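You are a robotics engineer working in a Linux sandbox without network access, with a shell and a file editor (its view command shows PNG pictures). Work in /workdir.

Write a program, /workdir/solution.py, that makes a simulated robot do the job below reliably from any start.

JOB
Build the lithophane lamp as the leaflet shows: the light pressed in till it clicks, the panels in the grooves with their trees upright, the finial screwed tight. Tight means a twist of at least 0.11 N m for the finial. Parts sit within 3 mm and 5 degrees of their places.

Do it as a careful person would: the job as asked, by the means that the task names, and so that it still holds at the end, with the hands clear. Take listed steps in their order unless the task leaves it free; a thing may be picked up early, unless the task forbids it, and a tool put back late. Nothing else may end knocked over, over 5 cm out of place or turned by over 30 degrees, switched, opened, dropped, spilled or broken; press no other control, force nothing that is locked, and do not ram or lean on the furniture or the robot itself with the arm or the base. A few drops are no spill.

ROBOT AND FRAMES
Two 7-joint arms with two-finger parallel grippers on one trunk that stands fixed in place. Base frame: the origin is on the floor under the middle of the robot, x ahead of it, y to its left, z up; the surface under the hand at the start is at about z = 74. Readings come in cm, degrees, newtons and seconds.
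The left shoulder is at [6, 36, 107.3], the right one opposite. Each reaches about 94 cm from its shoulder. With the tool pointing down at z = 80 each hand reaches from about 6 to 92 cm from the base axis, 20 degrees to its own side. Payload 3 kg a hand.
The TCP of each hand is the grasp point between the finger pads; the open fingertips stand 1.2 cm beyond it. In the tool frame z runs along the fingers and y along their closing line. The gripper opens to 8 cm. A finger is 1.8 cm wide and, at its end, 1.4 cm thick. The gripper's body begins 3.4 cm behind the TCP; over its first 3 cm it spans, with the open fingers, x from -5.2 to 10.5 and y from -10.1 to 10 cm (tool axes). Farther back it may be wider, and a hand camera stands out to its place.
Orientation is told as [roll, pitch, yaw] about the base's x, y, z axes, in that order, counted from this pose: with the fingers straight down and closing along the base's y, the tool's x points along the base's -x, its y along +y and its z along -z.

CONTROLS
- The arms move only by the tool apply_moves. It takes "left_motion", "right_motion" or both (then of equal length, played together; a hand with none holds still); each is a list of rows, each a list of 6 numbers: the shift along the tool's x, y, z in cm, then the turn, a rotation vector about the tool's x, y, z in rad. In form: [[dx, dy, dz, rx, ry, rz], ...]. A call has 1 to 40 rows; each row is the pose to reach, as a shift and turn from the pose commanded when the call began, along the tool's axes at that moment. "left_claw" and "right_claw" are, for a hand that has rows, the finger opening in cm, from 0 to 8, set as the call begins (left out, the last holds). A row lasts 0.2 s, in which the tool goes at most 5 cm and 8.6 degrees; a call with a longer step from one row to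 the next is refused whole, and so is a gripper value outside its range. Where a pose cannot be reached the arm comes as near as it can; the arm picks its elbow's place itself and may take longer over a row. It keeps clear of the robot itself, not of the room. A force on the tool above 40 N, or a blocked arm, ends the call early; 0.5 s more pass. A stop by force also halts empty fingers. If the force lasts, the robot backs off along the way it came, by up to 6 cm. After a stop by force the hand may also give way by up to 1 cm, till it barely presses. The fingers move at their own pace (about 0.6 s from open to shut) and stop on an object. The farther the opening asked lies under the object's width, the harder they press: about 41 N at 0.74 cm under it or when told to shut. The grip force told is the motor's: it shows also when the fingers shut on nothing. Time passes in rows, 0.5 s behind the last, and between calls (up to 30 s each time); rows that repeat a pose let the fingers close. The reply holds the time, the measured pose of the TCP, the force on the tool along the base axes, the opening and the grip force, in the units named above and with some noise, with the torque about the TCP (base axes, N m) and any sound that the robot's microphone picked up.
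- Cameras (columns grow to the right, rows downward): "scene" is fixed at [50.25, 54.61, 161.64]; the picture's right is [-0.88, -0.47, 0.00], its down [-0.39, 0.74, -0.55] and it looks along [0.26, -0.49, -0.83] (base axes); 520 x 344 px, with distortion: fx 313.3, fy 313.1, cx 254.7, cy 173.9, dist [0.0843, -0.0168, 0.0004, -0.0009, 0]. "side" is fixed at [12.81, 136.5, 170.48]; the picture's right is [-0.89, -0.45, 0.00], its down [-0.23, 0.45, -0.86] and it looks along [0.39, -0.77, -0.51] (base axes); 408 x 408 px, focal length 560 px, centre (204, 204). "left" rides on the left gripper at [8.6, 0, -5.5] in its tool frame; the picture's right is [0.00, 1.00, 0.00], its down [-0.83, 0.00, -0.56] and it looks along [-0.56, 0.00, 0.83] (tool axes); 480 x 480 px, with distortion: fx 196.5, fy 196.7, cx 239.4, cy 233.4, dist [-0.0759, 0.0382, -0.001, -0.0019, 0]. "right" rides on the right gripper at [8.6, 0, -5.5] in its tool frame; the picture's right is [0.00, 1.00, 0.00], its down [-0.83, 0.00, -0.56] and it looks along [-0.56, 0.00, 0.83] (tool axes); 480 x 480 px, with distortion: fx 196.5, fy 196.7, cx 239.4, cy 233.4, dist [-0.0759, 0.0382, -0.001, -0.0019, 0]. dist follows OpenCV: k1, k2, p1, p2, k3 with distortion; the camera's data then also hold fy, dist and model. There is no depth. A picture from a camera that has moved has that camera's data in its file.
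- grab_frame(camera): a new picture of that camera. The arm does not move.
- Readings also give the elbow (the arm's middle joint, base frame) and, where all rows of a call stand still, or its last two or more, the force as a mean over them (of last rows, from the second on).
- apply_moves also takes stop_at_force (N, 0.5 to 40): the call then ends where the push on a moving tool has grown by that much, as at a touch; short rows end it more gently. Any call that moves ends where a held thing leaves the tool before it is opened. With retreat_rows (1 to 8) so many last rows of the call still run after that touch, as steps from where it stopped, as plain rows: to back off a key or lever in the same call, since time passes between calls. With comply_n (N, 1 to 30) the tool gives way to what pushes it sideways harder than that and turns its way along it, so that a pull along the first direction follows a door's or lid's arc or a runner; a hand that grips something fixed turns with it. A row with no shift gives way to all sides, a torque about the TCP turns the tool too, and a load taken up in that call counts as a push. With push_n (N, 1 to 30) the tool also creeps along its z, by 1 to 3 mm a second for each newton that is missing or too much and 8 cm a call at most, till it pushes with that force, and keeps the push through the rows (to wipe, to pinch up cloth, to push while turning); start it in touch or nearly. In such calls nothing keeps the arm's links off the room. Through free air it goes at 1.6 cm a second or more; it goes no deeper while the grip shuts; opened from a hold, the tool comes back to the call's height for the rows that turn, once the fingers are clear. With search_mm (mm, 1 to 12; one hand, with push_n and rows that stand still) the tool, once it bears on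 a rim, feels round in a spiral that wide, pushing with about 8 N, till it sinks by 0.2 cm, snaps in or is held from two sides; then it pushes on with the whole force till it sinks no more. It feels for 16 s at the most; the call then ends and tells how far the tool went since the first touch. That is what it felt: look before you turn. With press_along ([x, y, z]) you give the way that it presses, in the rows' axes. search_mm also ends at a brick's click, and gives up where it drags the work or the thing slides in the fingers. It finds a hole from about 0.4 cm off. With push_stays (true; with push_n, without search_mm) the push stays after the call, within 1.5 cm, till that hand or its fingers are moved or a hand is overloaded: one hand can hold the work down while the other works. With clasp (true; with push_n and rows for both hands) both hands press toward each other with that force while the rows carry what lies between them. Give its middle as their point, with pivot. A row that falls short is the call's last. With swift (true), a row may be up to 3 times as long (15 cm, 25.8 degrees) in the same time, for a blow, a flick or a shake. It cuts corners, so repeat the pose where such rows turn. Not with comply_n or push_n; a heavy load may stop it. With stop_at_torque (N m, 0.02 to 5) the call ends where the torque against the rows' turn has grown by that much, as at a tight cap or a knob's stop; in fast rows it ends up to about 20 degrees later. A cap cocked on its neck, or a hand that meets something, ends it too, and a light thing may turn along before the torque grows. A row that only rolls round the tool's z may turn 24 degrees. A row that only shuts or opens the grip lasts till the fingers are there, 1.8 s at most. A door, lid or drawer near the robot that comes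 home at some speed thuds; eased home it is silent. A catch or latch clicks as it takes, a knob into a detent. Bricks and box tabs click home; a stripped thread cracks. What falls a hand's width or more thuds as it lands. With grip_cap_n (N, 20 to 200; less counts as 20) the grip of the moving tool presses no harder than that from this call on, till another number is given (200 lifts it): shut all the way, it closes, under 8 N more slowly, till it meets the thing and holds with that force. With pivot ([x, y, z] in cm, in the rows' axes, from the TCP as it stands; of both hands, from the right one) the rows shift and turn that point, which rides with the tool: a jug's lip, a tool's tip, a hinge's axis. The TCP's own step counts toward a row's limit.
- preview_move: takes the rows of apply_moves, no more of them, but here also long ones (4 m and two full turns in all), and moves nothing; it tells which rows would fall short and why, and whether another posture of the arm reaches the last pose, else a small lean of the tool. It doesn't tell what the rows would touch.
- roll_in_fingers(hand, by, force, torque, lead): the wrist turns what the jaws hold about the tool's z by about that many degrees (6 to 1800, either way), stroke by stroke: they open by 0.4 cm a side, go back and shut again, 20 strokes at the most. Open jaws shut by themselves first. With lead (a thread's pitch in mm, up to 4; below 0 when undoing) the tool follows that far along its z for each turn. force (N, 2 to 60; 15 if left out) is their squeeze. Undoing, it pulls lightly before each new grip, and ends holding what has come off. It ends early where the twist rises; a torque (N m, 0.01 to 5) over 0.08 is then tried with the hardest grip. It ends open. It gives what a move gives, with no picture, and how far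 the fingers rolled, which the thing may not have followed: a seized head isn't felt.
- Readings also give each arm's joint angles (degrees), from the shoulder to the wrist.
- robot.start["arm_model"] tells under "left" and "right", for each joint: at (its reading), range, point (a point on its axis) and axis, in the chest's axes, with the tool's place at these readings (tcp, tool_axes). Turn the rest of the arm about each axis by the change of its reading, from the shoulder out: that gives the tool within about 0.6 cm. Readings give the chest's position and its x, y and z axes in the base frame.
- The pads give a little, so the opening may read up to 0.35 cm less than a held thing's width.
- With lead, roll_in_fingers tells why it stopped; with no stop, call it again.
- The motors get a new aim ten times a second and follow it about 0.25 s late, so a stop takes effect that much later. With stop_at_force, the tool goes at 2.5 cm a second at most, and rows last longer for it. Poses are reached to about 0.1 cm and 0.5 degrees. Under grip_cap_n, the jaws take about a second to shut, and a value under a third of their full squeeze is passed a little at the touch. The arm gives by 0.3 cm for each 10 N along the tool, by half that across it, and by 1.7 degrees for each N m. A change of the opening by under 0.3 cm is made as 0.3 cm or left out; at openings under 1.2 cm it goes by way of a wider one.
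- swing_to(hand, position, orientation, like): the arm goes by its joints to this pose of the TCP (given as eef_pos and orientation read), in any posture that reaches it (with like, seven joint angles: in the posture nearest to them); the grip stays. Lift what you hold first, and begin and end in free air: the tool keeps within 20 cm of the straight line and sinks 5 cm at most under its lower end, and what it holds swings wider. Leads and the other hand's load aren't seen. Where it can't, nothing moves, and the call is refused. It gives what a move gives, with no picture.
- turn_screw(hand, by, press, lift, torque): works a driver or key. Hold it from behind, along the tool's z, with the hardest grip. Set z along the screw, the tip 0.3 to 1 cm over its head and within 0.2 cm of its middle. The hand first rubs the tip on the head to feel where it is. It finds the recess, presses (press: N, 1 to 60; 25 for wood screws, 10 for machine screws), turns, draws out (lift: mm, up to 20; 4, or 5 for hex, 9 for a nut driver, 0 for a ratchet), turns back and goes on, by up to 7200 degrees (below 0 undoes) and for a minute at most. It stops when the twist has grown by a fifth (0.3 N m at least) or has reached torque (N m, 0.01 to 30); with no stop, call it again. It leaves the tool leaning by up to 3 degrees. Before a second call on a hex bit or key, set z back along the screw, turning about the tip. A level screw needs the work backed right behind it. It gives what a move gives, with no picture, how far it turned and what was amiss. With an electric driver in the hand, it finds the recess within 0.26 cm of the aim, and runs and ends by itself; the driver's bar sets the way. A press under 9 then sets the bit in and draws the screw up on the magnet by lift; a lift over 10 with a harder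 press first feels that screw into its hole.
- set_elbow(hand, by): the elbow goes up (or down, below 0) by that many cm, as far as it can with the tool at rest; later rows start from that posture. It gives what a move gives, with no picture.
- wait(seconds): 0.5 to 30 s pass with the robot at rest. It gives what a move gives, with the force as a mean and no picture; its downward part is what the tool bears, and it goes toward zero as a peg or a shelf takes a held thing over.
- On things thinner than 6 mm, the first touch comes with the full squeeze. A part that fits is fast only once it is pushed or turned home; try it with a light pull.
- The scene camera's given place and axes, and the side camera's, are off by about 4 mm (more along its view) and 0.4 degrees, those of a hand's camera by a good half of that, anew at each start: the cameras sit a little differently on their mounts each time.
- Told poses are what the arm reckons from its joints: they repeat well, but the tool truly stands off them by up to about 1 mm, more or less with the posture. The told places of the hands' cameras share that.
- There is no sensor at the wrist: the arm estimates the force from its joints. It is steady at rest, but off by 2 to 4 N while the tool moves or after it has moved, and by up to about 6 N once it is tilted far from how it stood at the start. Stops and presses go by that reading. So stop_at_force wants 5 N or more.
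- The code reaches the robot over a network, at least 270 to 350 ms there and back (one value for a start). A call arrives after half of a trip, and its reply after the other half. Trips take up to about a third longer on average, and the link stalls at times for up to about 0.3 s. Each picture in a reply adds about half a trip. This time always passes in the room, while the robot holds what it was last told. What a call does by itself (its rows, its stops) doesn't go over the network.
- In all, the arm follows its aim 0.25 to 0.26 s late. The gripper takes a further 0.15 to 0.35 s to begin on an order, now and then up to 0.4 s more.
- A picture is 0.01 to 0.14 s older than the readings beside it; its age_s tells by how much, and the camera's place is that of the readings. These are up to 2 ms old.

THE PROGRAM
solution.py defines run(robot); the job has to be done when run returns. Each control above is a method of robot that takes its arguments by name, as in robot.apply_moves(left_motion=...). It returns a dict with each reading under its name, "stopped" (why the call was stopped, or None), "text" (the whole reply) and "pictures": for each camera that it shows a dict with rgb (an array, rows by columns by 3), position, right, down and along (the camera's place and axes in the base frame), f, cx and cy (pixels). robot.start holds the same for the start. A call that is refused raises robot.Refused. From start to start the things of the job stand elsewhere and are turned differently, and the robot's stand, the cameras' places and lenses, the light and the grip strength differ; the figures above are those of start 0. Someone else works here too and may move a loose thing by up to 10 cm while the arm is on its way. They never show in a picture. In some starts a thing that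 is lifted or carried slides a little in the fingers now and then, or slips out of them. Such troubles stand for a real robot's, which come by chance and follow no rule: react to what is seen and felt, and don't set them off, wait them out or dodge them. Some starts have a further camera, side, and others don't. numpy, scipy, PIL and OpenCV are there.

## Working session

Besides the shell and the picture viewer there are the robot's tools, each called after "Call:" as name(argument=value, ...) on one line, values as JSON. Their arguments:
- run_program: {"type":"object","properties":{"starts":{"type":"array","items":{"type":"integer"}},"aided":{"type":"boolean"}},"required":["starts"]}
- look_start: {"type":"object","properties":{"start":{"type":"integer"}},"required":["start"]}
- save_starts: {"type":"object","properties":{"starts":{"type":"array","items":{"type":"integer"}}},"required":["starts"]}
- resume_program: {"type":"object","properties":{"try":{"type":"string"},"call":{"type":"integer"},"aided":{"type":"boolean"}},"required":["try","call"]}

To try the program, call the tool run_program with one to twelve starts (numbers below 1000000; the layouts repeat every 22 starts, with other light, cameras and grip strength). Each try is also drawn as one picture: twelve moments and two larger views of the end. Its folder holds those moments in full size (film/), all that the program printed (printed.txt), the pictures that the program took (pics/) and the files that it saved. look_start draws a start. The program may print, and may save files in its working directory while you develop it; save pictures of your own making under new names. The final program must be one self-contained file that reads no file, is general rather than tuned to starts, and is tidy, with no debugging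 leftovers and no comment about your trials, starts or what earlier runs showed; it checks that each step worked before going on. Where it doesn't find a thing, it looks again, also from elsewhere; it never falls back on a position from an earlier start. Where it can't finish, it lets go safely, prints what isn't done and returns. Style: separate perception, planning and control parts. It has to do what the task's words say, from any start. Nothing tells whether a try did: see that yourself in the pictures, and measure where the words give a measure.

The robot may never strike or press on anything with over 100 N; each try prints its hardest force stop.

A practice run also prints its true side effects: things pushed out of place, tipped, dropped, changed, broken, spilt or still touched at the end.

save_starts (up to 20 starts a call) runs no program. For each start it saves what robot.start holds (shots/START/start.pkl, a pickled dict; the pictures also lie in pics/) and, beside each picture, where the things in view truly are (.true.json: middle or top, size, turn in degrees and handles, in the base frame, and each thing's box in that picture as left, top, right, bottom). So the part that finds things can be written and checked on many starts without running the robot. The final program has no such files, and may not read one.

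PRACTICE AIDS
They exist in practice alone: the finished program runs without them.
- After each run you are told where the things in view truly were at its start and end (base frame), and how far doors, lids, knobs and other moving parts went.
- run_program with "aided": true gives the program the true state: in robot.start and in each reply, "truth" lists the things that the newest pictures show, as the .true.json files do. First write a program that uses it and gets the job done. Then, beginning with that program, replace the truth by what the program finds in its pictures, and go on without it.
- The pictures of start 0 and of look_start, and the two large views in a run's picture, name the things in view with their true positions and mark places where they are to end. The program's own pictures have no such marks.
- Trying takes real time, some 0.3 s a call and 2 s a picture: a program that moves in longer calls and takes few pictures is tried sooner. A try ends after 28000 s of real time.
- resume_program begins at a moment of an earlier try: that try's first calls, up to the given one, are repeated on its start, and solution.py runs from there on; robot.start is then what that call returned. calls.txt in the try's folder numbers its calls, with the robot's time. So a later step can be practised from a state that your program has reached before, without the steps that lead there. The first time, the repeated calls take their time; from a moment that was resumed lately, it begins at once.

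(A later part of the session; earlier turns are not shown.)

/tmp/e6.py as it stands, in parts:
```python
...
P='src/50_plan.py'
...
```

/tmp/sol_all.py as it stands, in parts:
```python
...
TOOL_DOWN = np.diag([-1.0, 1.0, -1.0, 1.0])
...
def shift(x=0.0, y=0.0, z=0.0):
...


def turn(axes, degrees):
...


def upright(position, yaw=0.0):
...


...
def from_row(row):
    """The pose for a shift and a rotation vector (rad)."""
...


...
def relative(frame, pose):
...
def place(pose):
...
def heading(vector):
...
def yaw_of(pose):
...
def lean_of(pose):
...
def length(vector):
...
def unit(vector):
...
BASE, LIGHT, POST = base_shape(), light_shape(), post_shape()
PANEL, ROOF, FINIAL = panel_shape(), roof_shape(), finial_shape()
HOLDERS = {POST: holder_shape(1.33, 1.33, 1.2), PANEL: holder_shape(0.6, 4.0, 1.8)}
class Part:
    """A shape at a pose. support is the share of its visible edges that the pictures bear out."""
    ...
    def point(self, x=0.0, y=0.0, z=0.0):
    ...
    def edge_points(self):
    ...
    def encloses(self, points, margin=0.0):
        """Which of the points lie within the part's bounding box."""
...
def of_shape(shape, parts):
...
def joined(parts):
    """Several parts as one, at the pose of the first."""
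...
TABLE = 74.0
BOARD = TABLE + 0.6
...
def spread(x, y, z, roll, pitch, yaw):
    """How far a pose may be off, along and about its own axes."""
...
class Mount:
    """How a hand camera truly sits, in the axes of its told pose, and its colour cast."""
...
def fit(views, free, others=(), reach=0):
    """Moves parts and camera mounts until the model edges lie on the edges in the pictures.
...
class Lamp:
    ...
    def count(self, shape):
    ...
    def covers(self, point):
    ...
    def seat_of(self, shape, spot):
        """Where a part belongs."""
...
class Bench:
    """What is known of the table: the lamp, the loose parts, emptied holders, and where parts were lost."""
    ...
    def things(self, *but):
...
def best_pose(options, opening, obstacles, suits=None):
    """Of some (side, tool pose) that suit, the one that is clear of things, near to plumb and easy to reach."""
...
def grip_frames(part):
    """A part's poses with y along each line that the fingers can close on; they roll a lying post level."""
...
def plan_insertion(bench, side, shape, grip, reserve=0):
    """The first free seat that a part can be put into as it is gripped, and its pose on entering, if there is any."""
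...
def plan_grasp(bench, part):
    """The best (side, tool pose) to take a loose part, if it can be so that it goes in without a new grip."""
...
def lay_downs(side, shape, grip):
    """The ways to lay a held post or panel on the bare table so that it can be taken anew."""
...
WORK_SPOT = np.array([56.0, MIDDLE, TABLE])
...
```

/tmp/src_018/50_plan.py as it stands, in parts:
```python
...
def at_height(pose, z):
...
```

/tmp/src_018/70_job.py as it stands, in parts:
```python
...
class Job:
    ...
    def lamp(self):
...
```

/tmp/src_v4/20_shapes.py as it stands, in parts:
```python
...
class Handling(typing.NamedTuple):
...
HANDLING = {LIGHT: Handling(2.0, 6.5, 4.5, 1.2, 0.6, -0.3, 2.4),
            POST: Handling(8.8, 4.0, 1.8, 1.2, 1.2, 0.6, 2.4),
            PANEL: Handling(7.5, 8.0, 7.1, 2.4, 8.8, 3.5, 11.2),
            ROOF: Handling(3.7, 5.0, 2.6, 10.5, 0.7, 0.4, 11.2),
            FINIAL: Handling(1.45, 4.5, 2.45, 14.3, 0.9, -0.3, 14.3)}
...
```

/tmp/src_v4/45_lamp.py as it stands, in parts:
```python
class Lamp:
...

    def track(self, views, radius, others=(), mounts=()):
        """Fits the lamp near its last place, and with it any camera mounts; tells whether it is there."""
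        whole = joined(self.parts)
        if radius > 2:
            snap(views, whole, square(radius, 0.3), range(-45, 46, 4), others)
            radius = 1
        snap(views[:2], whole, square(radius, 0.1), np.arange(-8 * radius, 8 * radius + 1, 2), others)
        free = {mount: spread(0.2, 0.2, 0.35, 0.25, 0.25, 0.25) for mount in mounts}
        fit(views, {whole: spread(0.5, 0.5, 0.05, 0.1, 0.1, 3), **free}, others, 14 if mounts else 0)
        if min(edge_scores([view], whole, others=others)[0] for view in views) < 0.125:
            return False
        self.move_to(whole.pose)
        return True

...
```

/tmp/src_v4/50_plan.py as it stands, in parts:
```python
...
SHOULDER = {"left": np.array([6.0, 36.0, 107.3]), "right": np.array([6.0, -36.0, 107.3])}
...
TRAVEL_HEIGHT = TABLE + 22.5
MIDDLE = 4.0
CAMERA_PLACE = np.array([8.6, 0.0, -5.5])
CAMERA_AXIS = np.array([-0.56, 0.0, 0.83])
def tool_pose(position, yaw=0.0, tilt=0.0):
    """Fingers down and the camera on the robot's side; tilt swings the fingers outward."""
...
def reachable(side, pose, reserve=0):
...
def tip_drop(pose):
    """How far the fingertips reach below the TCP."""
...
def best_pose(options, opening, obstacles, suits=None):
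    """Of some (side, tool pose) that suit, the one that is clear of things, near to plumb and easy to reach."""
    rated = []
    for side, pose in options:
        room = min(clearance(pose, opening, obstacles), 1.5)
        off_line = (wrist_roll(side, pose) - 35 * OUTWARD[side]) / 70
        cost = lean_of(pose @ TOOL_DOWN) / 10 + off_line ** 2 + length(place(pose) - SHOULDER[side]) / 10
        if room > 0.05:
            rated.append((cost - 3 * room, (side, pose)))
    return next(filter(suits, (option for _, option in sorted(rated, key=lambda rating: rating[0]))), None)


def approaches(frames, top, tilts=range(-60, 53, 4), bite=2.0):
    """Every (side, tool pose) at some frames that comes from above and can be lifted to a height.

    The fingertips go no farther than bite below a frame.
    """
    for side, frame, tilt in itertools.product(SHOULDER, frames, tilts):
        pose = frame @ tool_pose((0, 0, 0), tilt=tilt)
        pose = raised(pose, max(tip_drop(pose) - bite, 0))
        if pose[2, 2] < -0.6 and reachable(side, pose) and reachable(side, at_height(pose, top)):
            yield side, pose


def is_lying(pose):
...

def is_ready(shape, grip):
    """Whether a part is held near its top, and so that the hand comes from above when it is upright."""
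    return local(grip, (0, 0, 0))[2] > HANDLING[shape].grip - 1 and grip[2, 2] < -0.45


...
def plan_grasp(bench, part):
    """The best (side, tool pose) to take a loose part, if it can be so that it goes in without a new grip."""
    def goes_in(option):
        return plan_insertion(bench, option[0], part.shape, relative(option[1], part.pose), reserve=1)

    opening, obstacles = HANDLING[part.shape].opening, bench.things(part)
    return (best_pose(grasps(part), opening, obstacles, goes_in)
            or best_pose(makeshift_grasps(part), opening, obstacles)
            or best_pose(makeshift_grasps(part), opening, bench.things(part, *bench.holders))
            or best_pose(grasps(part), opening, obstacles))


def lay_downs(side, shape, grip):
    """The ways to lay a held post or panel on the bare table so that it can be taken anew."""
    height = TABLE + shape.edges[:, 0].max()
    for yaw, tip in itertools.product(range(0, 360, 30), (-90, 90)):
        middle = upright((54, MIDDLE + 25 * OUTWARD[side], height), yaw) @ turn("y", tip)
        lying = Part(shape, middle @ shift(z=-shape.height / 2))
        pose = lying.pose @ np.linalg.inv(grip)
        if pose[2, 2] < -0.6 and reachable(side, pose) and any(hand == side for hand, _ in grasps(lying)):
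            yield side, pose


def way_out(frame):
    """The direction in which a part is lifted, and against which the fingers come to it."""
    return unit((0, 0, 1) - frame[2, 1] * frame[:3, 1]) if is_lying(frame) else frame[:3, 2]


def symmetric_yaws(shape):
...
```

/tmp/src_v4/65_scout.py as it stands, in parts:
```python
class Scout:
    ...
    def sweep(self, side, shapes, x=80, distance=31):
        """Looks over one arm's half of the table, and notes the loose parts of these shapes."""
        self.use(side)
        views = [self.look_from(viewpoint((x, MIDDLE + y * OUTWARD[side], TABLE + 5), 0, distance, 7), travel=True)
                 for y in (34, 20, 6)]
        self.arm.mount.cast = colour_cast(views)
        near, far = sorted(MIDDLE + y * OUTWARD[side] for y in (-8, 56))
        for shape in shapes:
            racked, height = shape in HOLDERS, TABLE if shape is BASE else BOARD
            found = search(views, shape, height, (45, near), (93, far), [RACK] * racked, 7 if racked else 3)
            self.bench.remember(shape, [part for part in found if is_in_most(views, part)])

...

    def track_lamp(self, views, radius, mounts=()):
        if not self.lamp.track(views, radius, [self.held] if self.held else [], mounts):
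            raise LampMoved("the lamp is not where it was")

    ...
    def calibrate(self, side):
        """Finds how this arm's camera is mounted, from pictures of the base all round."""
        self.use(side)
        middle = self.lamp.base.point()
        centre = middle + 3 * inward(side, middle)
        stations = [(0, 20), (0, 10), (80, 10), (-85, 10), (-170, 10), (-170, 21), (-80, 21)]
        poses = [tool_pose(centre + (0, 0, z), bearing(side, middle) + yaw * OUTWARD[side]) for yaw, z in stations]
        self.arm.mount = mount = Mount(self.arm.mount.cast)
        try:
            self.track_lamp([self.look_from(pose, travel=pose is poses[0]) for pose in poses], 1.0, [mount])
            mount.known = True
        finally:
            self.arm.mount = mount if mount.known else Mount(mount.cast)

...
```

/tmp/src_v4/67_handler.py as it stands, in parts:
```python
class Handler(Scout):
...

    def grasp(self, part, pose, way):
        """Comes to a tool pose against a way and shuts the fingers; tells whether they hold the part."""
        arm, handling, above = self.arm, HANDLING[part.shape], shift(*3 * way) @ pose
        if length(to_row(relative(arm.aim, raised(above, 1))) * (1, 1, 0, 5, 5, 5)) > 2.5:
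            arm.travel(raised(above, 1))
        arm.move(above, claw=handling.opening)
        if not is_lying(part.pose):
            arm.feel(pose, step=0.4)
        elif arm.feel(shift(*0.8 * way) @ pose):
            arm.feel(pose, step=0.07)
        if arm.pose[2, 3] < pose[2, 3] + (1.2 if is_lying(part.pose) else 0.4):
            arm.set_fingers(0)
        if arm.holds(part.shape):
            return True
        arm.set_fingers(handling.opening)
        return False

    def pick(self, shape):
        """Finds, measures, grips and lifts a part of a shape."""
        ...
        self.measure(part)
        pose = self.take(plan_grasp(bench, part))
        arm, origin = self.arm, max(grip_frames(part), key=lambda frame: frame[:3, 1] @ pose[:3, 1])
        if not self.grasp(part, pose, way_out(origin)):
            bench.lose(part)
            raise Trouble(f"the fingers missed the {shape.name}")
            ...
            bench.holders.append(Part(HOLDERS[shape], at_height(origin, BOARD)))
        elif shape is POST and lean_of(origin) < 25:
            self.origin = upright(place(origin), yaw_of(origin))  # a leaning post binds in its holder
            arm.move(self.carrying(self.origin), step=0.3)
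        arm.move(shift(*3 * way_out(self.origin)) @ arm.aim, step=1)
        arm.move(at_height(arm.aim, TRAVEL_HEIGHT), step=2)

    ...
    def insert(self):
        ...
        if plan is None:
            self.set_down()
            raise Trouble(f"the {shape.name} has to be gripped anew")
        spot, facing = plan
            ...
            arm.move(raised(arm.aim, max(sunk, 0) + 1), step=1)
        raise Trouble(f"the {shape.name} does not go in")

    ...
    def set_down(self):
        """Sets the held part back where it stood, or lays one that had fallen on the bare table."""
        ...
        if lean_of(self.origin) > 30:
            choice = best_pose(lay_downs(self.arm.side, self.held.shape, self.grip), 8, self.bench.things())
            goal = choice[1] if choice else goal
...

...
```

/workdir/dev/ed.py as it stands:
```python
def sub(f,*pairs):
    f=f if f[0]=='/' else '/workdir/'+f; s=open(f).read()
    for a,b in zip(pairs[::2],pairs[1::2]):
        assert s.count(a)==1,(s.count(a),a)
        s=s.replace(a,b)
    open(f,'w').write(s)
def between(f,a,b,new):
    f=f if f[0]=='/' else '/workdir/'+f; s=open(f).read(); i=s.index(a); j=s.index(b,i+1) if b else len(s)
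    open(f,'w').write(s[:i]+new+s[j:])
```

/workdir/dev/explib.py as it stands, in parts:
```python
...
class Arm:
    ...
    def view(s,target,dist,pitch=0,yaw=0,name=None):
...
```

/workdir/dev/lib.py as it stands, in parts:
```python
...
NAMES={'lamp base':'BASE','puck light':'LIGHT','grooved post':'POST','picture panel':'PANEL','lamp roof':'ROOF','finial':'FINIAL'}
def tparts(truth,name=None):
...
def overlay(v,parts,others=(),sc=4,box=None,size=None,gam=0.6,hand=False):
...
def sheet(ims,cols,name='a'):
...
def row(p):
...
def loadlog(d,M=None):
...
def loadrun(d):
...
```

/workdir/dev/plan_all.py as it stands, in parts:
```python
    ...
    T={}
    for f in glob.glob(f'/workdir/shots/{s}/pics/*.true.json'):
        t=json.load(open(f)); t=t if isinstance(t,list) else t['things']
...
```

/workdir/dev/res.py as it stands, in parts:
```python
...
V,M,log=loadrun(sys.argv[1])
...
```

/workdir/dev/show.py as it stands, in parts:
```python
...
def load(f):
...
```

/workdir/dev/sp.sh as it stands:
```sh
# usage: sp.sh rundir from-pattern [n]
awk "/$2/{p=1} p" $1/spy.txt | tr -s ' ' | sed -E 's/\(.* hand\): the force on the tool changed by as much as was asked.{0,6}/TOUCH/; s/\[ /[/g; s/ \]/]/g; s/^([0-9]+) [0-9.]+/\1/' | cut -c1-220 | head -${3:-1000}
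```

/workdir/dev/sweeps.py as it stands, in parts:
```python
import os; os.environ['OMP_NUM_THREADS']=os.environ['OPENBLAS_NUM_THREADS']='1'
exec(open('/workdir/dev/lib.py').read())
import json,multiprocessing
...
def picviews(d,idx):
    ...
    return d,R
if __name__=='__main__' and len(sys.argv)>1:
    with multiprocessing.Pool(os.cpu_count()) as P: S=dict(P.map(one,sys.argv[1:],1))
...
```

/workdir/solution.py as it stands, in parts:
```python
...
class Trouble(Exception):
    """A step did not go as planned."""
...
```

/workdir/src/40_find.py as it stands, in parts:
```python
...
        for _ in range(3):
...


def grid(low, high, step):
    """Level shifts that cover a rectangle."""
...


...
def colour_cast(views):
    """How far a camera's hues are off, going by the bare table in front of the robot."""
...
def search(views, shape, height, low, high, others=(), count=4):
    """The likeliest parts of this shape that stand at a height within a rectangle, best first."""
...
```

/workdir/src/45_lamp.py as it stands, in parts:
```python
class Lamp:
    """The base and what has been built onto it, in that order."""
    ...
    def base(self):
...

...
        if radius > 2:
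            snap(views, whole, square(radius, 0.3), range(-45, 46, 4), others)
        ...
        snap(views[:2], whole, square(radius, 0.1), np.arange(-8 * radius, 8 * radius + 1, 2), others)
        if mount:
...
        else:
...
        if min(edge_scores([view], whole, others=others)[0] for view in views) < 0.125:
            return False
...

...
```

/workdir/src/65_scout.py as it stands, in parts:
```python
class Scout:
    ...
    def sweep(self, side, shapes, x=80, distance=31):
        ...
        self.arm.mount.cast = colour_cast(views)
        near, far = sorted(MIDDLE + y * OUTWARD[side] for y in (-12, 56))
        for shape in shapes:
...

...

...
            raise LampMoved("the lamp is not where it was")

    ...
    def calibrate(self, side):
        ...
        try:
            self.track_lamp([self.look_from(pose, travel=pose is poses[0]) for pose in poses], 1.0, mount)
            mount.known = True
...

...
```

```bash
cd /workdir; cp -r src /tmp/src_v4; cat > /tmp/e.py <<'E'
exec(open('/workdir/dev/ed.py').read())
sub('src/45_lamp.py',
'''    def track(self, views, radius, others=(), mounts=()):
        """Fits the lamp near its last place, and with it any camera mounts; tells whether it is there."""
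        whole = joined(self.parts)
''','''    def track(self, views, radius, others=(), mount=None):
        """Fits the lamp near its last place, and with it any camera mount; tells whether it is there."""
        whole, play = joined(self.parts), spread(0.5, 0.5, 0.05, 0.1, 0.1, 3)
''',
'''        free = {mount: spread(0.2, 0.2, 0.35, 0.25, 0.25, 0.25) for mount in mounts}
        fit(views, {whole: spread(0.5, 0.5, 0.05, 0.1, 0.1, 3), **free}, others, 14 if mounts else 0)
''','''        if mount:
            fit_mount(views, mount, whole, play)
        else:
            fit(views, {whole: play}, others)
''')
sub('src/40_find.py','''def grid(low, high, step):''','''def fit_mount(views, mount, part, play):
    """Fits a camera's mount together with a part, from several depths as it is least sure along its view."""
    start, results = part.pose, []
    for depth in (0, -1.2, 1.2):
        part.pose, mount.pose = start, shift(z=depth)
        for _ in range(3):
            part.pose = upright((*part.point()[:2], start[2, 3]), yaw_of(part.pose))
            fit(views, {part: play, mount: spread(0.2, 0.2, 0.35, 0.25, 0.25, 0.25)}, reach=14)
        results.append((part.support, part.pose, mount.pose))
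    part.support, part.pose, mount.pose = max(results, key=lambda result: result[0])


def grid(low, high, step):''')
sub('src/65_scout.py','''    def track_lamp(self, views, radius, mounts=()):
        if not self.lamp.track(views, radius, [self.held] if self.held else [], mounts):''','''    def track_lamp(self, views, radius, mount=None):
        if not self.lamp.track(views, radius, [self.held] if self.held else [], mount):''',
'1.0, [mount])','1.0, mount)','for y in (-8, 56))','for y in (-12, 56))')
E
python /tmp/e.py; cat > /tmp/b.py <<'E'
import sys; sys.argv=sys.argv[:1]
exec(open('/workdir/dev/sweeps.py').read())
import time
O=pickle.load(open('/tmp/cal.pkl','rb'))
def one(k):
    d,R,w,m0,txt,t=O[k]; rng=np.random.default_rng(k)
    V=picviews(d,range(3,13)); m=Mount(colour_cast(V[:3]))
    true=m0 if '374014' in d else from_row(rng.normal(0,3*spread(.14,.14,.27,.16,.16,.16)))
    for v in V: v.mount=m; v.told=v.told@m0@np.linalg.inv(true)
    S=search(V[:3],BASE,TABLE,(45,-8),(93,60),[],3); txt=' '.join('%.0f,%.0f:%.2f'%(*p.point()[:2],p.support) for p in S)
    S=[p for p in S if length(p.point()-place(w))<3]
    L=Lamp(); L.parts=S[:1] or [Part(BASE,shift(.4,.3)@w)]; t=time.time()
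    ok=L.track(V[3:],1.0,(),m)
    return '%s true %s %s err %s base %s %.0fs | %s'%(d[14:],row(true).round(1),ok,row(relative(true,m.pose)).round(2),(L.base.point()-place(w)).round(2),time.time()-t,txt)
with multiprocessing.Pool(2) as P:
    for s in P.imap(one,range(0,45,2)): print(s)
E
time python /tmp/b.py
```

```text
032_start109 true [ 0.1 -0.1  0.5  0.1 -0.3  0.2] True err [-0.03  0.05 -0.07  0.    0.12 -0.18] base [0.   0.01 0.09] 4s | 81,9:0.26
032_start112 true [ 0.1 -0.2 -0.3 -1.2  0.9  0.6] True err [ 0.03  0.02 -0.03  0.   -0.1   0.15] base [-0.   -0.01  0.03] 4s | 79,7:0.27
032_start114 true [-0.3 -0.1  1.3  0.3 -0.8 -0. ] True err [-0.06  0.02 -0.04 -0.    0.23 -0.33] base [0.01 0.02 0.04] 4s | 79,11:0.17
033_start221 true [ 0.4  0.7 -2.1 -0.1  0.5  0.7] True err [-0.07  0.    0.    0.    0.24 -0.35] base [0.01 0.02 0.  ] 4s | 
033_start228 true [-0.7 -0.6 -1.1 -0.2 -1.1 -0.1] True err [-0.03 -0.02  0.03  0.    0.13 -0.2 ] base [ 0.    0.01 -0.03] 4s | 80,13:0.17
033_start231 true [-0.5 -0.3 -0.6  0.1 -0.1  0.1] True err [-0.02 -0.05  0.07  0.    0.06 -0.08] base [ 0.    0.01 -0.09] 4s | 82,11:0.29
033_start233 true [-0.   0.4  0.6  0.3  0.8 -0.6] True err [ 0.11  0.03 -0.05 -0.   -0.42  0.61] base [-0.02 -0.04  0.05] 4s | 78,11:0.26
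039_start331 true [ 0.3 -0.4 -1.3 -1.4 -0.2  0.6] True err [-0.09 -0.03  0.05  0.01  0.32 -0.46] base [ 0.01  0.03 -0.05] 4s | 80,12:0.14
039_start340 true [-0.2  0.3  0.8  0.5  0.9 -0.2] True err [ 0.1   0.    0.    0.   -0.4   0.57] base [-0.01 -0.04 -0.  ] 4s | 79,11:0.20
039_start346 true [-0.2 -0.5  0.5 -0.5  1.   0.4] True err [ 0.04  0.02 -0.03  0.   -0.14  0.2 ] base [-0.   -0.01  0.04] 4s | 79,9:0.17
039_start348 true [-0.2  0.5  1.1  0.2  0.2 -0.2] True err [ 0.08  0.01 -0.02 -0.   -0.28  0.41] base [-0.01 -0.03  0.03] 4s | 79,6:0.22
039_start350 true [-0.6 -0.5 -1.1 -0.3  0.7 -0.8] True err [ 0.17  0.04 -0.06  0.   -0.62  0.91] base [-0.02 -0.05  0.07] 4s | 79,13:0.19
039_start352 true [ 0.6  0.1 -0.9 -0.1 -0.2 -0.1] True err [-0.02 -0.06  0.09  0.01  0.06 -0.09] base [ 0.    0.01 -0.11] 4s | 81,9:0.17
041_start15007 true [-0.8 -1.3  0.9  0.8  0.6 -0.2] True err [ 0.1   0.    0.   -0.01 -0.4   0.6 ] base [-0.01 -0.04 -0.  ] 4s | 
041_start37013 true [-0.5  0.1 -0.2 -0.3  0.1  0.4] True err [-0.01 -0.01  0.02  0.01  0.04 -0.06] base [-0.    0.   -0.02] 4s | 82,11:0.32
041_start48019 true [ 0.7  0.3 -0.8 -0.1 -0.1  1.1] True err [-0.17 -0.02  0.04  0.02  0.62 -0.91] base [ 0.01  0.05 -0.05] 4s | 81,12:0.18
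041_start70025 true [ 0.4  0.3 -0.   0.3 -0.3 -0.9] True err [ 0.07 -0.    0.01  0.   -0.26  0.39] base [-0.01 -0.02 -0.01] 4s | 81,9:0.16
041_start92033 true [-0.  -0.5  2.1  0.2  0.3 -0.1] True err [ 0.04 -0.    0.    0.   -0.13  0.19] base [-0.01 -0.01 -0.  ] 4s | 
042_start242002 true [-0.5 -0.1 -0.2 -0.1  0.5  0.1] True err [ 0.07  0.01 -0.02 -0.   -0.25  0.36] base [-0.01 -0.02  0.02] 4s | 80,7:0.27
042_start286006 true [0.6 0.1 0.2 0.4 0.2 0.7] True err [-0.08  0.03 -0.04  0.    0.3  -0.43] base [0.01 0.03 0.05] 4s | 81,12:0.22
042_start330010 true [-0.5 -0.4 -0.6  0.4 -0.5 -0.5] True err [ 0.04  0.02 -0.03 -0.   -0.16  0.23] base [-0.   -0.02  0.04] 4s | 80,12:0.21
042_start374014 true [ 0.2 -0.2 -1.1 -0.4 -0.  -0. ] True err [-0.    0.02 -0.02  0.04  0.01 -0.02] base [-0.    0.    0.02] 4s | 80,13:0.15
042_start418020 true [0.6 0.  0.3 0.5 0.4 0.3] True err [-0.02  0.02 -0.03  0.    0.06 -0.09] base [-0.    0.01  0.04] 4s | 79,11:0.24 83,42:0.12
real	1m21.043s
user	2m32.264s
sys	0m1.997s
```

```bash
cd /workdir; cat > dev/topple.py <<'E'
import os; os.environ['OMP_NUM_THREADS']=os.environ['OPENBLAS_NUM_THREADS']='1'
exec(open('/workdir/dev/lib.py').read())
import json,time,multiprocessing
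def layout(s):
    T={}
    for f in glob.glob(f'/workdir/shots/{s}/pics/*.true.json'):
        t=json.load(open(f)); t=t if isinstance(t,list) else t['things']
        for x in t:
            if x['name'] in NAMES: T[(x['name'],*x['centre'])]=x
    return tparts(list(T.values()))
def one(a):
    s,k,mode=a; P=layout(s); posts=sorted(of_shape(POST,P),key=lambda p:p.point()[0]); o=''; t0=time.time()
    for ang in range(0,360,15):
        B=Bench(); B.lamp.parts=[Part(BASE,upright(WORK_SPOT))]
        B.lamp.parts+=[Part(LIGHT,B.lamp.seat_of(LIGHT,(0,0)))]+[Part(POST,B.lamp.seat_of(POST,c)) for c in ((1,1),(1,-1),(-1,1))]
        B.loose=[p for p in P if p.shape in (PANEL,ROOF,FINIAL)]; B.holders=[Part(HOLDERS[POST],p.pose) for p in posts]
        solid=B.loose+[Part(HOLDERS[PANEL],p.pose) for p in of_shape(PANEL,P)]+B.holders[:k]+B.holders[k+1:]
        last=None
        for lean in range(0,100):
            p=Part(POST,upright(posts[k].point(z=1.2*(mode==0)),ang)@shift((0,2.6)[mode])@turn('y',lean)@shift(-.9)); e=p.edge_points()
            if e[:,2].min()<BOARD-.01 or any(q.encloses(e,.05).any() or p.encloses(q.edge_points()).any() for q in solid): break
            last=p
        c=plan_grasp(B,last)
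        if not c: o+=' X%02d'%lean_of(last.pose); continue
        f=max(grip_frames(last),key=lambda f:f[:3,1]@c[1][:3,1]); g=relative(c[1],f)
        ok='I' if plan_insertion(B,c[0],POST,g) else 'l' if best_pose(lay_downs(c[0],POST,g),8,B.things()) else '?'
        o+=' %s%02d'%(ok,abs(np.degrees(np.arcsin(c[1][2,1])))+.5)
    return '%d %s m%d'%(s,posts[k].point()[:2].round(),mode)+o+' %ds'%(time.time()-t0)
if __name__=='__main__':
    with multiprocessing.Pool(2) as P: R=P.map(one,[(int(s),k,m) for s in sys.argv[1:] for k in range(4) for m in (0,1)],1)
    print('\n'.join(R)); print('none',sum(r.count('X') for r in R),'stuck',sum(r.count('?') for r in R),'of',24*len(R))
E
time python dev/topple.py 12 14
```

```text
12 [ 75. -26.] m0 l00 l00 l00 l00 l00 l00 l00 l00 l00 l00 l00 I00 l00 X96 l00 l00 l00 l00 l00 l00 l00 l00 l00 l00 7s
12 [ 75. -26.] m1 l00 l00 l00 l00 l00 l00 l00 l00 l00 l00 I00 I00 I00 X89 X89 X89 l00 l00 l00 l00 l00 X89 X89 X74 6s
12 [ 75. -18.] m0 X89 X96 X96 l00 l00 X45 l00 I00 X96 X96 l00 I00 I00 I00 l00 l00 l00 I00 I00 l00 l00 l00 l00 X89 6s
12 [ 75. -18.] m1 X74 X89 X79 X42 X65 X29 l00 I00 X89 X89 I00 I00 I00 I00 I00 l00 l00 l00 I00 l00 l00 l00 l00 X74 5s
12 [ 83. -27.] m0 X96 l00 l00 l00 l00 l00 l00 l00 l00 l00 l00 I00 X89 X96 X96 X96 X96 l00 l00 l00 l00 l00 X96 X96 6s
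12 [ 83. -27.] m1 X89 l00 X89 X89 X89 l00 l00 l00 l00 l00 l00 I00 I00 X89 X89 X89 X89 X89 l00 l00 l00 X89 X89 X89 6s
12 [ 84. -19.] m0 X96 X96 X96 X96 X45 X49 l00 X45 X74 X85 X96 X89 X89 X96 l00 l00 l00 I00 I00 X96 X96 X96 X96 X96 5s
12 [ 84. -19.] m1 X89 X89 X89 X89 X29 X31 X52 X29 X45 X73 X89 X74 I00 l00 I00 l00 l00 l00 I00 X89 X89 X89 X89 X89 5s
14 [ 72. -26.] m0 X89 l00 l00 l00 l00 l00 l00 l00 l00 l00 I00 I00 I00 l00 l00 l00 l00 l00 l00 l00 l00 l00 ?00 ?00 6s
14 [ 72. -26.] m1 X74 l00 l00 l00 l00 l00 l00 l00 l00 I00 I00 I00 I00 l00 X89 X89 l00 l00 l00 l00 l00 X89 X89 X74 6s
14 [ 74. -19.] m0 X89 X96 X85 l00 I00 l00 X48 I00 X96 X96 l00 I00 I00 I00 l00 l00 l00 I00 I00 l00 l00 l00 l00 X89 6s
14 [ 74. -19.] m1 X74 X89 X73 X43 I00 X51 X29 I00 X89 X89 l00 I00 I00 I00 I00 l00 l00 l00 I00 l00 l00 l00 l00 X74 5s
14 [ 80. -28.] m0 X96 X96 l00 l00 l00 l00 l00 l00 l00 l00 l00 I00 X89 X96 X96 X96 l00 l00 l00 l00 l00 X96 X96 X96 7s
14 [ 80. -28.] m1 X89 X89 l00 l00 l00 l00 l00 l00 l00 l00 l00 I00 I00 X89 X89 X89 X89 l00 l00 l00 X89 X89 X89 X89 6s
14 [ 82. -20.] m0 X96 X96 X96 X96 X46 l00 X45 l00 l00 X96 X96 X89 X89 l00 l00 l00 l00 l00 I00 l00 l00 l00 X96 X96 6s
14 [ 82. -20.] m1 X89 X89 X89 X89 X29 l00 X29 X65 X41 X79 X89 I00 I00 l00 l00 l00 l00 l00 l00 l00 l00 l00 X89 X89 5s
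none 144 stuck 2 of 384
real	0m52.040s
user	1m42.798s
sys	0m0.058s
```

```bash
cd /workdir; cat > /tmp/e.py <<'E'
exec(open('/workdir/dev/ed.py').read())
between('src/50_plan.py','def approaches(','def is_ready(','''def upward(frame):
    """The direction square to a frame's y axis that is nearest to straight up."""
    return unit((0, 0, 1) - frame[2, 1] * frame[:3, 1])


def approaches(frames, top, tilts=range(-60, 53, 4), bite=2.0, floor=0.0):
    """Every (side, tool pose) at some frames that comes from above and can be lifted to a height.

    The fingertips go no farther than bite below a frame, and the lower one stays above the floor.
    """
    for side, frame, tilt in itertools.product(SHOULDER, frames, tilts):
        pose = frame @ tool_pose((0, 0, 0), tilt=tilt)
        depth = min(bite, frame[2, 3] - floor - 3.1 * abs(frame[2, 1]))
        if pose[2, 2] < -0.6 and depth > -0.35:
            pose = shift(*upward(frame) / upward(frame)[2] * max(tip_drop(pose) - depth, 0)) @ pose
            if reachable(side, pose) and reachable(side, at_height(pose, top)):
                yield side, pose


def is_toppled(part):
    return lean_of(part.pose) > (25 if part.shape is POST else 55)


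def tip_limits(lamp, part):
    """The bite and the floor for the fingertips at a loose part."""
    if lamp.covers(part.point()):
        floor = lamp.base.point(z=HANDLING[part.shape].rim)[2] + 0.15
    else:
        floor = min(part.edge_points()[:, 2].min(), BOARD) + (-0.2 if part.shape is PANEL else 0.15)
    return {"bite": (0.35 if part.shape is PANEL else 0.6) if is_toppled(part) else 2.0, "floor": floor}


def grip_frames(part, rolls=(0,)):
    """A part's poses with y along each line that the fingers can close on.

    They roll a toppled post as they shut, so that line may be level or any of the rolls off it.
    """
    if part.shape is POST and is_toppled(part):
        return [part.pose @ turn("z", heading(part.pose[2]) + yaw + roll) for yaw in (0, 180) for roll in rolls]
    return [part.pose @ turn("z", yaw) for yaw in symmetric_yaws(part.shape)]


def grasps(lamp, part):
    """The ways to take a part so that it can be put in."""
    frames = [frame @ shift(z=HANDLING[part.shape].grip) for frame in grip_frames(part)]
    return approaches(frames, TRAVEL_HEIGHT, **tip_limits(lamp, part))


def makeshift_grasps(lamp, part):
    """The ways to take a toppled part anywhere along its length."""
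    heights = np.arange(1, part.shape.height) if is_toppled(part) else []
    frames = [frame @ shift(z=z) for frame in grip_frames(part, ROLLS) for z in heights]
    return approaches(frames, TRAVEL_HEIGHT, range(-180, 180, 10), **tip_limits(lamp, part))


''')
sub('src/50_plan.py','CAMERA_PLACE = np','ROLLS = range(-32, 33, 8)\nCAMERA_PLACE = np',
'''    return (best_pose(grasps(part), opening, obstacles, goes_in)
            or best_pose(makeshift_grasps(part), opening, obstacles)
            or best_pose(makeshift_grasps(part), opening, bench.things(part, *bench.holders))
            or best_pose(grasps(part), opening, obstacles))
''','''    return (best_pose(grasps(bench.lamp, part), opening, obstacles, goes_in)
            or best_pose(makeshift_grasps(bench.lamp, part), opening, obstacles)
            or best_pose(makeshift_grasps(bench.lamp, part), opening, bench.things(part, *bench.holders))
            or best_pose(grasps(bench.lamp, part), opening, obstacles))
''','def lay_downs(side, shape, grip):','def lay_downs(lamp, side, shape, grip):','grasps(lying))','grasps(lamp, lying))',
'''def way_out(frame):
    """The direction in which a part is lifted, and against which the fingers come to it."""
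    return unit((0, 0, 1) - frame[2, 1] * frame[:3, 1]) if is_lying(frame) else frame[:3, 2]
''','''def way_out(part):
    """The direction in which a part is lifted, and against which the fingers come to it."""
    return upward(part.pose) if is_toppled(part) else part.pose[:3, 2]
''','''        cost = lean_of(pose @ TOOL_DOWN) / 10 + off_line ** 2 + length(place(pose) - SHOULDER[side]) / 10
''','''        lean = lean_of(pose @ TOOL_DOWN) + 60 * abs(pose[2, 1])
        cost = lean / 10 + off_line ** 2 + length(place(pose) - SHOULDER[side]) / 10
''')
sub('src/20_shapes.py','Handling(8.8, 4.0,','Handling(8.8, 3.4,')
sub('dev/topple.py','grip_frames(last)','grip_frames(last,ROLLS)','lay_downs(c[0]','lay_downs(B.lamp,c[0]')
E
python /tmp/e.py; time python dev/topple.py 12 14
```

```text
12 [ 75. -26.] m0 l00 l00 l00 l00 l00 l00 l00 l00 l00 l00 l00 I00 l00 l08 l24 l24 l00 l00 l00 l00 l00 l00 l08 l16 33s
12 [ 75. -26.] m1 l00 l00 l00 l00 l00 l00 l00 l00 l00 l00 I00 I00 I00 l08 l16 l16 l16 l16 l00 l08 l08 l16 l16 l15 25s
12 [ 75. -18.] m0 l16 l16 l16 l07 l00 I00 l00 I00 l32 l24 l24 I00 I00 I00 l00 l00 l00 I00 I00 l00 l00 l00 l16 l16 22s
12 [ 75. -18.] m1 l15 X89 X79 I00 l07 I00 l00 I00 X89 l16 I00 I00 I00 I00 I00 l00 l00 l00 I00 l00 l00 l00 l16 l15 18s
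12 [ 83. -27.] m0 l08 l00 l00 l00 l08 l08 l00 l00 l00 l00 l00 I00 l08 l16 l16 l16 l08 l08 l00 l00 l00 l00 l08 l08 22s
12 [ 83. -27.] m1 l08 l08 l08 l16 l16 l00 l00 l00 l00 l00 l00 I00 l08 l16 l16 X89 l08 X89 l00 l00 l00 X89 X89 X89 20s
12 [ 84. -19.] m0 X96 l16 l16 X96 l00 l00 l00 l06 l08 l16 l16 l16 l16 l16 l00 l00 l00 I00 I00 l08 l08 l16 l16 l16 21s
12 [ 84. -19.] m1 X89 X89 X89 X89 I00 l00 l06 ?08 ?00 X73 X89 l15 I00 l16 I00 l00 l00 l00 I00 l08 l08 l16 l16 X89 18s
14 [ 72. -26.] m0 l08 l00 l00 l00 l00 l00 l00 l00 l00 l00 I00 I00 I00 l00 l16 l24 l08 l00 l00 l00 l00 l00 l08 l08 27s
14 [ 72. -26.] m1 l08 l00 l00 l00 l00 l00 l00 l00 l00 I00 I00 I00 I00 l00 l16 l16 l16 l16 l00 l00 l08 l16 l16 l15 21s
14 [ 74. -19.] m0 l16 l16 l16 l08 I00 l00 l00 I00 l24 l24 l24 I00 I00 I00 l00 l00 l00 I00 I00 l00 l00 l00 l16 l16 23s
14 [ 74. -19.] m1 l15 X89 X73 l00 I00 l00 ?04 I00 l16 l16 l00 I00 I00 I00 I00 l00 l00 l00 I00 l00 l00 l00 l16 l15 20s
14 [ 80. -28.] m0 X96 l08 l00 l00 l00 l00 l00 l00 l00 l00 l08 I00 l16 l16 l16 l08 l00 l00 l00 l00 l00 l08 l08 l16 24s
14 [ 80. -28.] m1 X89 l08 l00 l00 l00 l00 l00 l00 l00 l00 l08 I00 I00 l16 l16 X89 X89 l00 l00 l00 X89 X89 X89 l16 22s
14 [ 82. -20.] m0 l16 l16 l16 l16 l00 l00 I00 l00 l07 l16 l16 l16 l16 l16 l00 l00 l00 l00 I00 l00 l00 l08 l08 l16 24s
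14 [ 82. -20.] m1 X89 X89 X89 X89 I00 l00 I00 X65 ?10 X79 X89 I00 I00 l16 l00 l00 l00 l00 l00 l00 l00 l00 l08 l16 21s
none 33 stuck 4 of 384
real	3m6.184s
user	6m7.033s
sys	0m0.098s
```

```bash
cd /workdir; cat > /tmp/e.py <<'E'
exec(open('/workdir/dev/ed.py').read())
sub('src/67_handler.py','''    def grasp(self, part, pose, way):
        """Comes to a tool pose against a way and shuts the fingers; tells whether they hold the part."""
        arm, handling, above = self.arm, HANDLING[part.shape], shift(*3 * way) @ pose
''','''    def grasp(self, part, pose):
        """Comes to a tool pose at a part and shuts the fingers; tells whether they hold it."""
        arm, handling, way = self.arm, HANDLING[part.shape], way_out(part)
        above = shift(*3 * way) @ pose
''','        if not is_lying(part.pose):','        if not is_toppled(part):','(1.2 if is_lying(part.pose) else 0.4)','(1.2 if is_toppled(part) else 0.4)',
'''        arm, origin = self.arm, max(grip_frames(part), key=lambda frame: frame[:3, 1] @ pose[:3, 1])
        if not self.grasp(part, pose, way_out(origin)):
''','''        arm, origin = self.arm, max(grip_frames(part, ROLLS), key=lambda frame: frame[:3, 1] @ pose[:3, 1])
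        part.pose = origin
        if not self.grasp(part, pose):
''','''        elif shape is POST and lean_of(origin) < 25:
            self.origin = upright(place(origin), yaw_of(origin))  # a leaning post binds in its holder
''','''        elif shape is POST and not is_toppled(part):
            part.pose = self.origin = upright(place(origin), yaw_of(origin))  # a leaning post binds in its holder
''','way_out(self.origin)','way_out(part)','lay_downs(self.arm.side,','lay_downs(self.lamp, self.arm.side,',
'''        raise Trouble(f"the {shape.name} does not go in")''','''        self.set_down()
        raise Trouble(f"the {shape.name} does not go in")''')
sub('dev/res.py',"exec(open('/workdir/dev/lib.py').read())\nV,M,log=loadrun(sys.argv[1])\n","""_a=sys.argv; sys.argv=sys.argv[:1]
exec(open('/workdir/dev/sweeps.py').read()); sys.argv=_a
d=sys.argv[1]
if os.path.exists(d+'/mounts.pkl'): M=pickle.load(open(d+'/mounts.pkl','rb'))
else:
    fs=sorted(f for f in glob.glob(d+'/pics/*.png') if not os.path.basename(f).startswith('000')); k=next(i for i,f in enumerate(fs) if i>6 and 'right' in f)
    V=picviews(d,[*range(13),*range(k,k+7)]); M={'right':Mount(colour_cast(V[:3])),'left':Mount(colour_cast(V[3:6]))}
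    for i,v in enumerate(V): v.mount=M['left' if 3<=i<13 else 'right']
    L=Lamp(); L.parts=search(V[3:6],BASE,TABLE,(65,-8),(93,30),[],1); assert L.track(V[6:13],1,(),M['left'])
    L.parts=[Part(BASE,upright(WORK_SPOT))]; L.parts.append(Part(LIGHT,L.seat_of(LIGHT,(0,0)))); assert L.track(V[13:],1,(),M['right'])
    pickle.dump(M,open(d+'/mounts.pkl','wb'))
""")
E
python /tmp/e.py; grep -n is_lying src/*; python dev/res.py runs/042_start352012; grep -n "^_M" solution.py
```

```text
1745:_M={'right': [0.06617318937731842, -0.002528764073148333, 0.03049090735055082, -0.00448846107237578, -0.0002657006879516854, -0.0008654637299838078], 'left': [-0.04866343299968255, 0.2858072912617905, -0.11880998556937995, -0.0029550560171294517, 0.004267481607036708, 0.0020227693151236496]}
```

Call:
resume_program(try="042_start352012", call=175, aided=true)

```text
start 352012: the program ran to its end; ended at 802 s after 122 calls; force stops 0; side effects: none; picture: runs/043_start352012/film.png
truly, at the start (base frame, cm): lamp base middle [79.2, 11.3, 75.2], turned -90.0 degrees; grooved post middle [75.4, -18.2, 79.6], turned -95.0 degrees; picture panel middle [73.9, -7.5, 78.6], turned -95.0 degrees; grooved post middle [83.7, -18.9, 79.6], turned -95.0 degrees; picture panel middle [78.2, -7.9, 78.6], turned -95.0 degrees; grooved post middle [74.7, -26.1, 79.6], turned -95.0 degrees; picture panel middle [82.6, -8.2, 78.6], turned -95.0 degrees; grooved post middle [83.1, -26.8, 79.6], turned -95.0 degrees; picture panel middle [87.0, -8.6, 78.6], turned -95.0 degrees; lamp roof middle [78.1, 43.1, 76.9], turned -82.0 degrees; puck light middle [84.6, 28.8, 75.6], turned -82.0 degrees; finial middle [75.7, 27.6, 76.1], turned -82.0 degrees; lamp panel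 board middle [79.7, -16.5, 75.2], turned -95.0 degrees; lamp roof board middle [78.9, 37.1, 74.3], turned -82.0 degrees
truly, at the end (base frame, cm): lamp base middle [56.0, 4.0, 75.2], turned -90.0 degrees; grooved post middle [51.9, 7.9, 80.2], turned 0.0 degrees; picture panel middle [74.2, -6.3, 78.6], turned -96.0 degrees; grooved post middle [54.2, -21.0, 74.9], turned -60.0 degrees; picture panel middle [78.5, -6.8, 78.6], turned -96.0 degrees; grooved post middle [59.9, 8.0, 80.2], turned 0.0 degrees; picture panel middle [82.9, -7.2, 78.6], turned -96.0 degrees; grooved post middle [60.0, -0.1, 80.2], turned -89.0 degrees; picture panel middle [87.3, -7.7, 78.6], turned -96.0 degrees; lamp roof middle [78.1, 43.1, 76.9], turned -82.0 degrees; puck light middle [56.0, 4.0, 76.2], turned -96.0 degrees; finial middle [75.7, 27.6, 76.1], turned -82.0 degrees; lamp roof board middle [78.9, 37.1, 74.3], turned -82.0 degrees; orange t-shirt middle [81.1, -47.2, 77.6], its own corners (two of the hem, then the upper outer ends) [[81.5, -55.1, 74.5], [80.7, -47.9, 74.5], [90.9, -42.3, 74.5], [73.4, -52.7, 74.5]], the middle of its top edge [83.3, -38.8, 74.9], 21% lying open; lamp panel board middle [79.9, -15.4, 75.2], turned -96.0 degrees; laundry bin middle [82.0, -47.5, 78.2], turned 0.0 degrees
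put the posts in: the post has to be gripped anew
put the posts in: the post has to be gripped anew
put the posts in: the post has to be gripped anew
put the posts in: the post has to be gripped anew
put the posts in: the post has to be gripped anew
put the posts in: the post has to be gripped anew
put the posts in: the post has to be gripped anew
put the posts in: the post has to be gripped anew
Not done: put the posts in; put the panels in; put the roof on; start the finial on its stud; screw the finial tight
```

```bash
cd /workdir; sh dev/sp.sh runs/043_start352012 pick 32; cat > /tmp/a.py <<'E'
exec(open('/workdir/dev/lib.py').read())
M=pickle.load(open('runs/042_start352012/mounts.pkl','rb'))
V,M,log=loadlog('runs/043_start352012',M)
for i,(n,k,o) in enumerate(log[:38]):
    if i>10 and n=='apply_moves': print(i,o['right_eef_pos'],o['right_orientation'],o['right_force'],o['right_finger_gap'],k.get('right_claw'))
for v in V[:9]: print(v.i,[t['centre'] for t in v.truth if t['name']=='lamp panel board'])
sheet([overlay(v,[Part(FINIAL,shift())],box=(0,0,480,480),sc=1,gam=.8) for v in V[5:9]],2)
E
python /tmp/a.py
```

```text
1 pick post
1 look_for
9 post [78.06 -18.93 79.6] s0.03 err [-1.74 -0.43 2.9] yaw 0.9 lean 0.1/90
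9 ## found post [79.72 -18.61 76.78] s0.20 err [-0.08 -0.11 0.08] yaw -0.4 lean 88.4/90
13 ## measure post [79.79 -18.39 76.61] s0.32 err [-0.01 0.11 -0.09] yaw -0.1 lean 90.7/90
20 insert
23 ## trouble put the posts in the post has to be gripped anew
23 pick post
28 ## measure post [54.06 -21.04 74.94] s0.26 err [-0.04 -0.04 0.04] yaw -0.1 lean 89.9/90
34 insert
37 ## trouble put the posts in the post has to be gripped anew
37 pick post
42 ## measure post [54.02 -20.95 74.9] s0.24 err [0.02 0.05 -0.] yaw 0.1 lean 89.7/90
48 insert
50 ! [50.63, -22.97, 75.76] [-0.2, 0.3, -1.1] 11 TOUCH
51 ## trouble put the posts in the post has to be gripped anew
51 pick post
56 ## measure post [54.07 -20.98 74.89] s0.25 err [-0.03 0.02 -0.01] yaw -0.1 lean 89.8/90
62 insert
65 ## trouble put the posts in the post has to be gripped anew
65 pick post
70 ## measure post [53.97 -21.05 74.93] s0.24 err [-0.03 -0.05 0.03] yaw -0.3 lean 89.8/90
76 insert
79 ## trouble put the posts in the post has to be gripped anew
79 pick post
84 ## measure post [54.01 -20.95 74.97] s0.27 err [-0.09 -0.05 0.07] yaw 0.3 lean 89.8/90
90 insert
93 ## trouble put the posts in the post has to be gripped anew
93 pick post
98 ## measure post [54.06 -20.96 74.94] s0.26 err [-0.04 -0.06 0.04] yaw -0.3 lean 89.7/90
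104 insert
107 ## trouble put the posts in the post has to be gripped anew
12 [81.66, -18.97, 81.38] [16.0, -1.5, -5.1] [0.1, 0.3, -0.6] 7.99 8
14 [75.7, -19.01, 81.15] [16.0, 0.7, -5.1] [0.4, -0.6, 0.2] 7.99 None
15 [75.69, -19.0, 80.13] [16.0, 0.8, -5.1] [-1.4, -1.1, 0.1] 3.37 3.4
16 [75.71, -18.42, 77.98] [16.0, 0.8, -5.1] [-1.4, -0.2, -1.2] 3.37 None
17 [75.86, -18.21, 77.29] [16.0, 0.8, -5.1] [-0.4, 1.1, -0.9] 3.37 None
18 [75.84, -18.22, 77.19] [16.0, 0.8, -5.1] [-1.0, 0.0, -0.2] 1.81 0
19 [75.75, -19.11, 80.12] [16.0, 0.8, -5.1] [0.0, -1.2, -2.1] 1.81 None
20 [75.67, -19.02, 96.46] [16.0, 0.8, -5.1] [-0.8, -0.8, 0.1] 1.81 None
21 [50.61, -23.03, 78.41] [0.1, 0.0, 30.0] [-0.2, -0.8, -2.4] 1.81 None
22 [50.6, -23.04, 75.44] [0.1, 0.1, 30.0] [-1.7, -1.7, 0.2] 1.81 None
23 [50.6, -23.03, 75.45] [0.1, 0.1, 30.0] [-1.7, -1.7, 0.4] 3.4 3.4
24 [50.55, -23.03, 82.5] [0.1, 0.1, 30.0] [-1.5, -0.9, -1.2] 3.4 None
25 [49.24, -26.75, 82.51] [-0.3, 0.2, 70.1] [0.0, 0.2, -0.2] 7.99 8
27 [50.51, -23.03, 79.51] [-0.1, 0.1, 29.9] [-0.1, 0.0, -1.9] 7.99 8
29 [50.6, -22.97, 78.54] [-0.1, 0.1, 29.0] [-1.9, 0.1, -0.2] 3.4 3.4
30 [50.56, -22.97, 76.31] [-0.1, 0.1, 29.0] [-0.7, -0.7, -0.8] 3.4 None
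31 [50.58, -23.01, 75.53] [0.0, -0.4, 28.9] [-2.3, -0.6, -2.2] 3.4 None
32 [50.59, -23.0, 75.54] [0.0, -0.5, 28.9] [-2.4, -0.6, -2.3] 1.74 0
33 [50.6, -22.96, 78.52] [0.0, -0.4, 28.9] [-2.1, -1.7, -2.0] 1.74 None
34 [50.57, -23.03, 96.52] [0.0, -0.4, 28.9] [0.9, -1.6, -1.5] 1.74 None
35 [50.55, -23.01, 78.48] [0.0, -0.4, 29.9] [-0.2, -0.8, -0.8] 1.74 None
36 [50.54, -23.01, 75.54] [0.0, -0.4, 29.9] [-1.6, -0.7, 0.3] 1.74 None
37 [50.54, -23.0, 75.54] [0.0, -0.4, 29.9] [-1.8, -0.6, 0.0] 3.44 3.4
3 [[79.7, -16.5, 75.2]]
5 [[79.7, -16.5, 75.2]]
7 [[79.7, -16.5, 75.2]]
9 [[79.7, -16.5, 75.2]]
11 [[79.7, -16.5, 75.2]]
13 [[79.7, -16.5, 75.2]]
26 [[79.9, -15.4, 75.2]]
28 [[79.9, -15.4, 75.2]]
40 [[79.9, -15.4, 75.2]]
```

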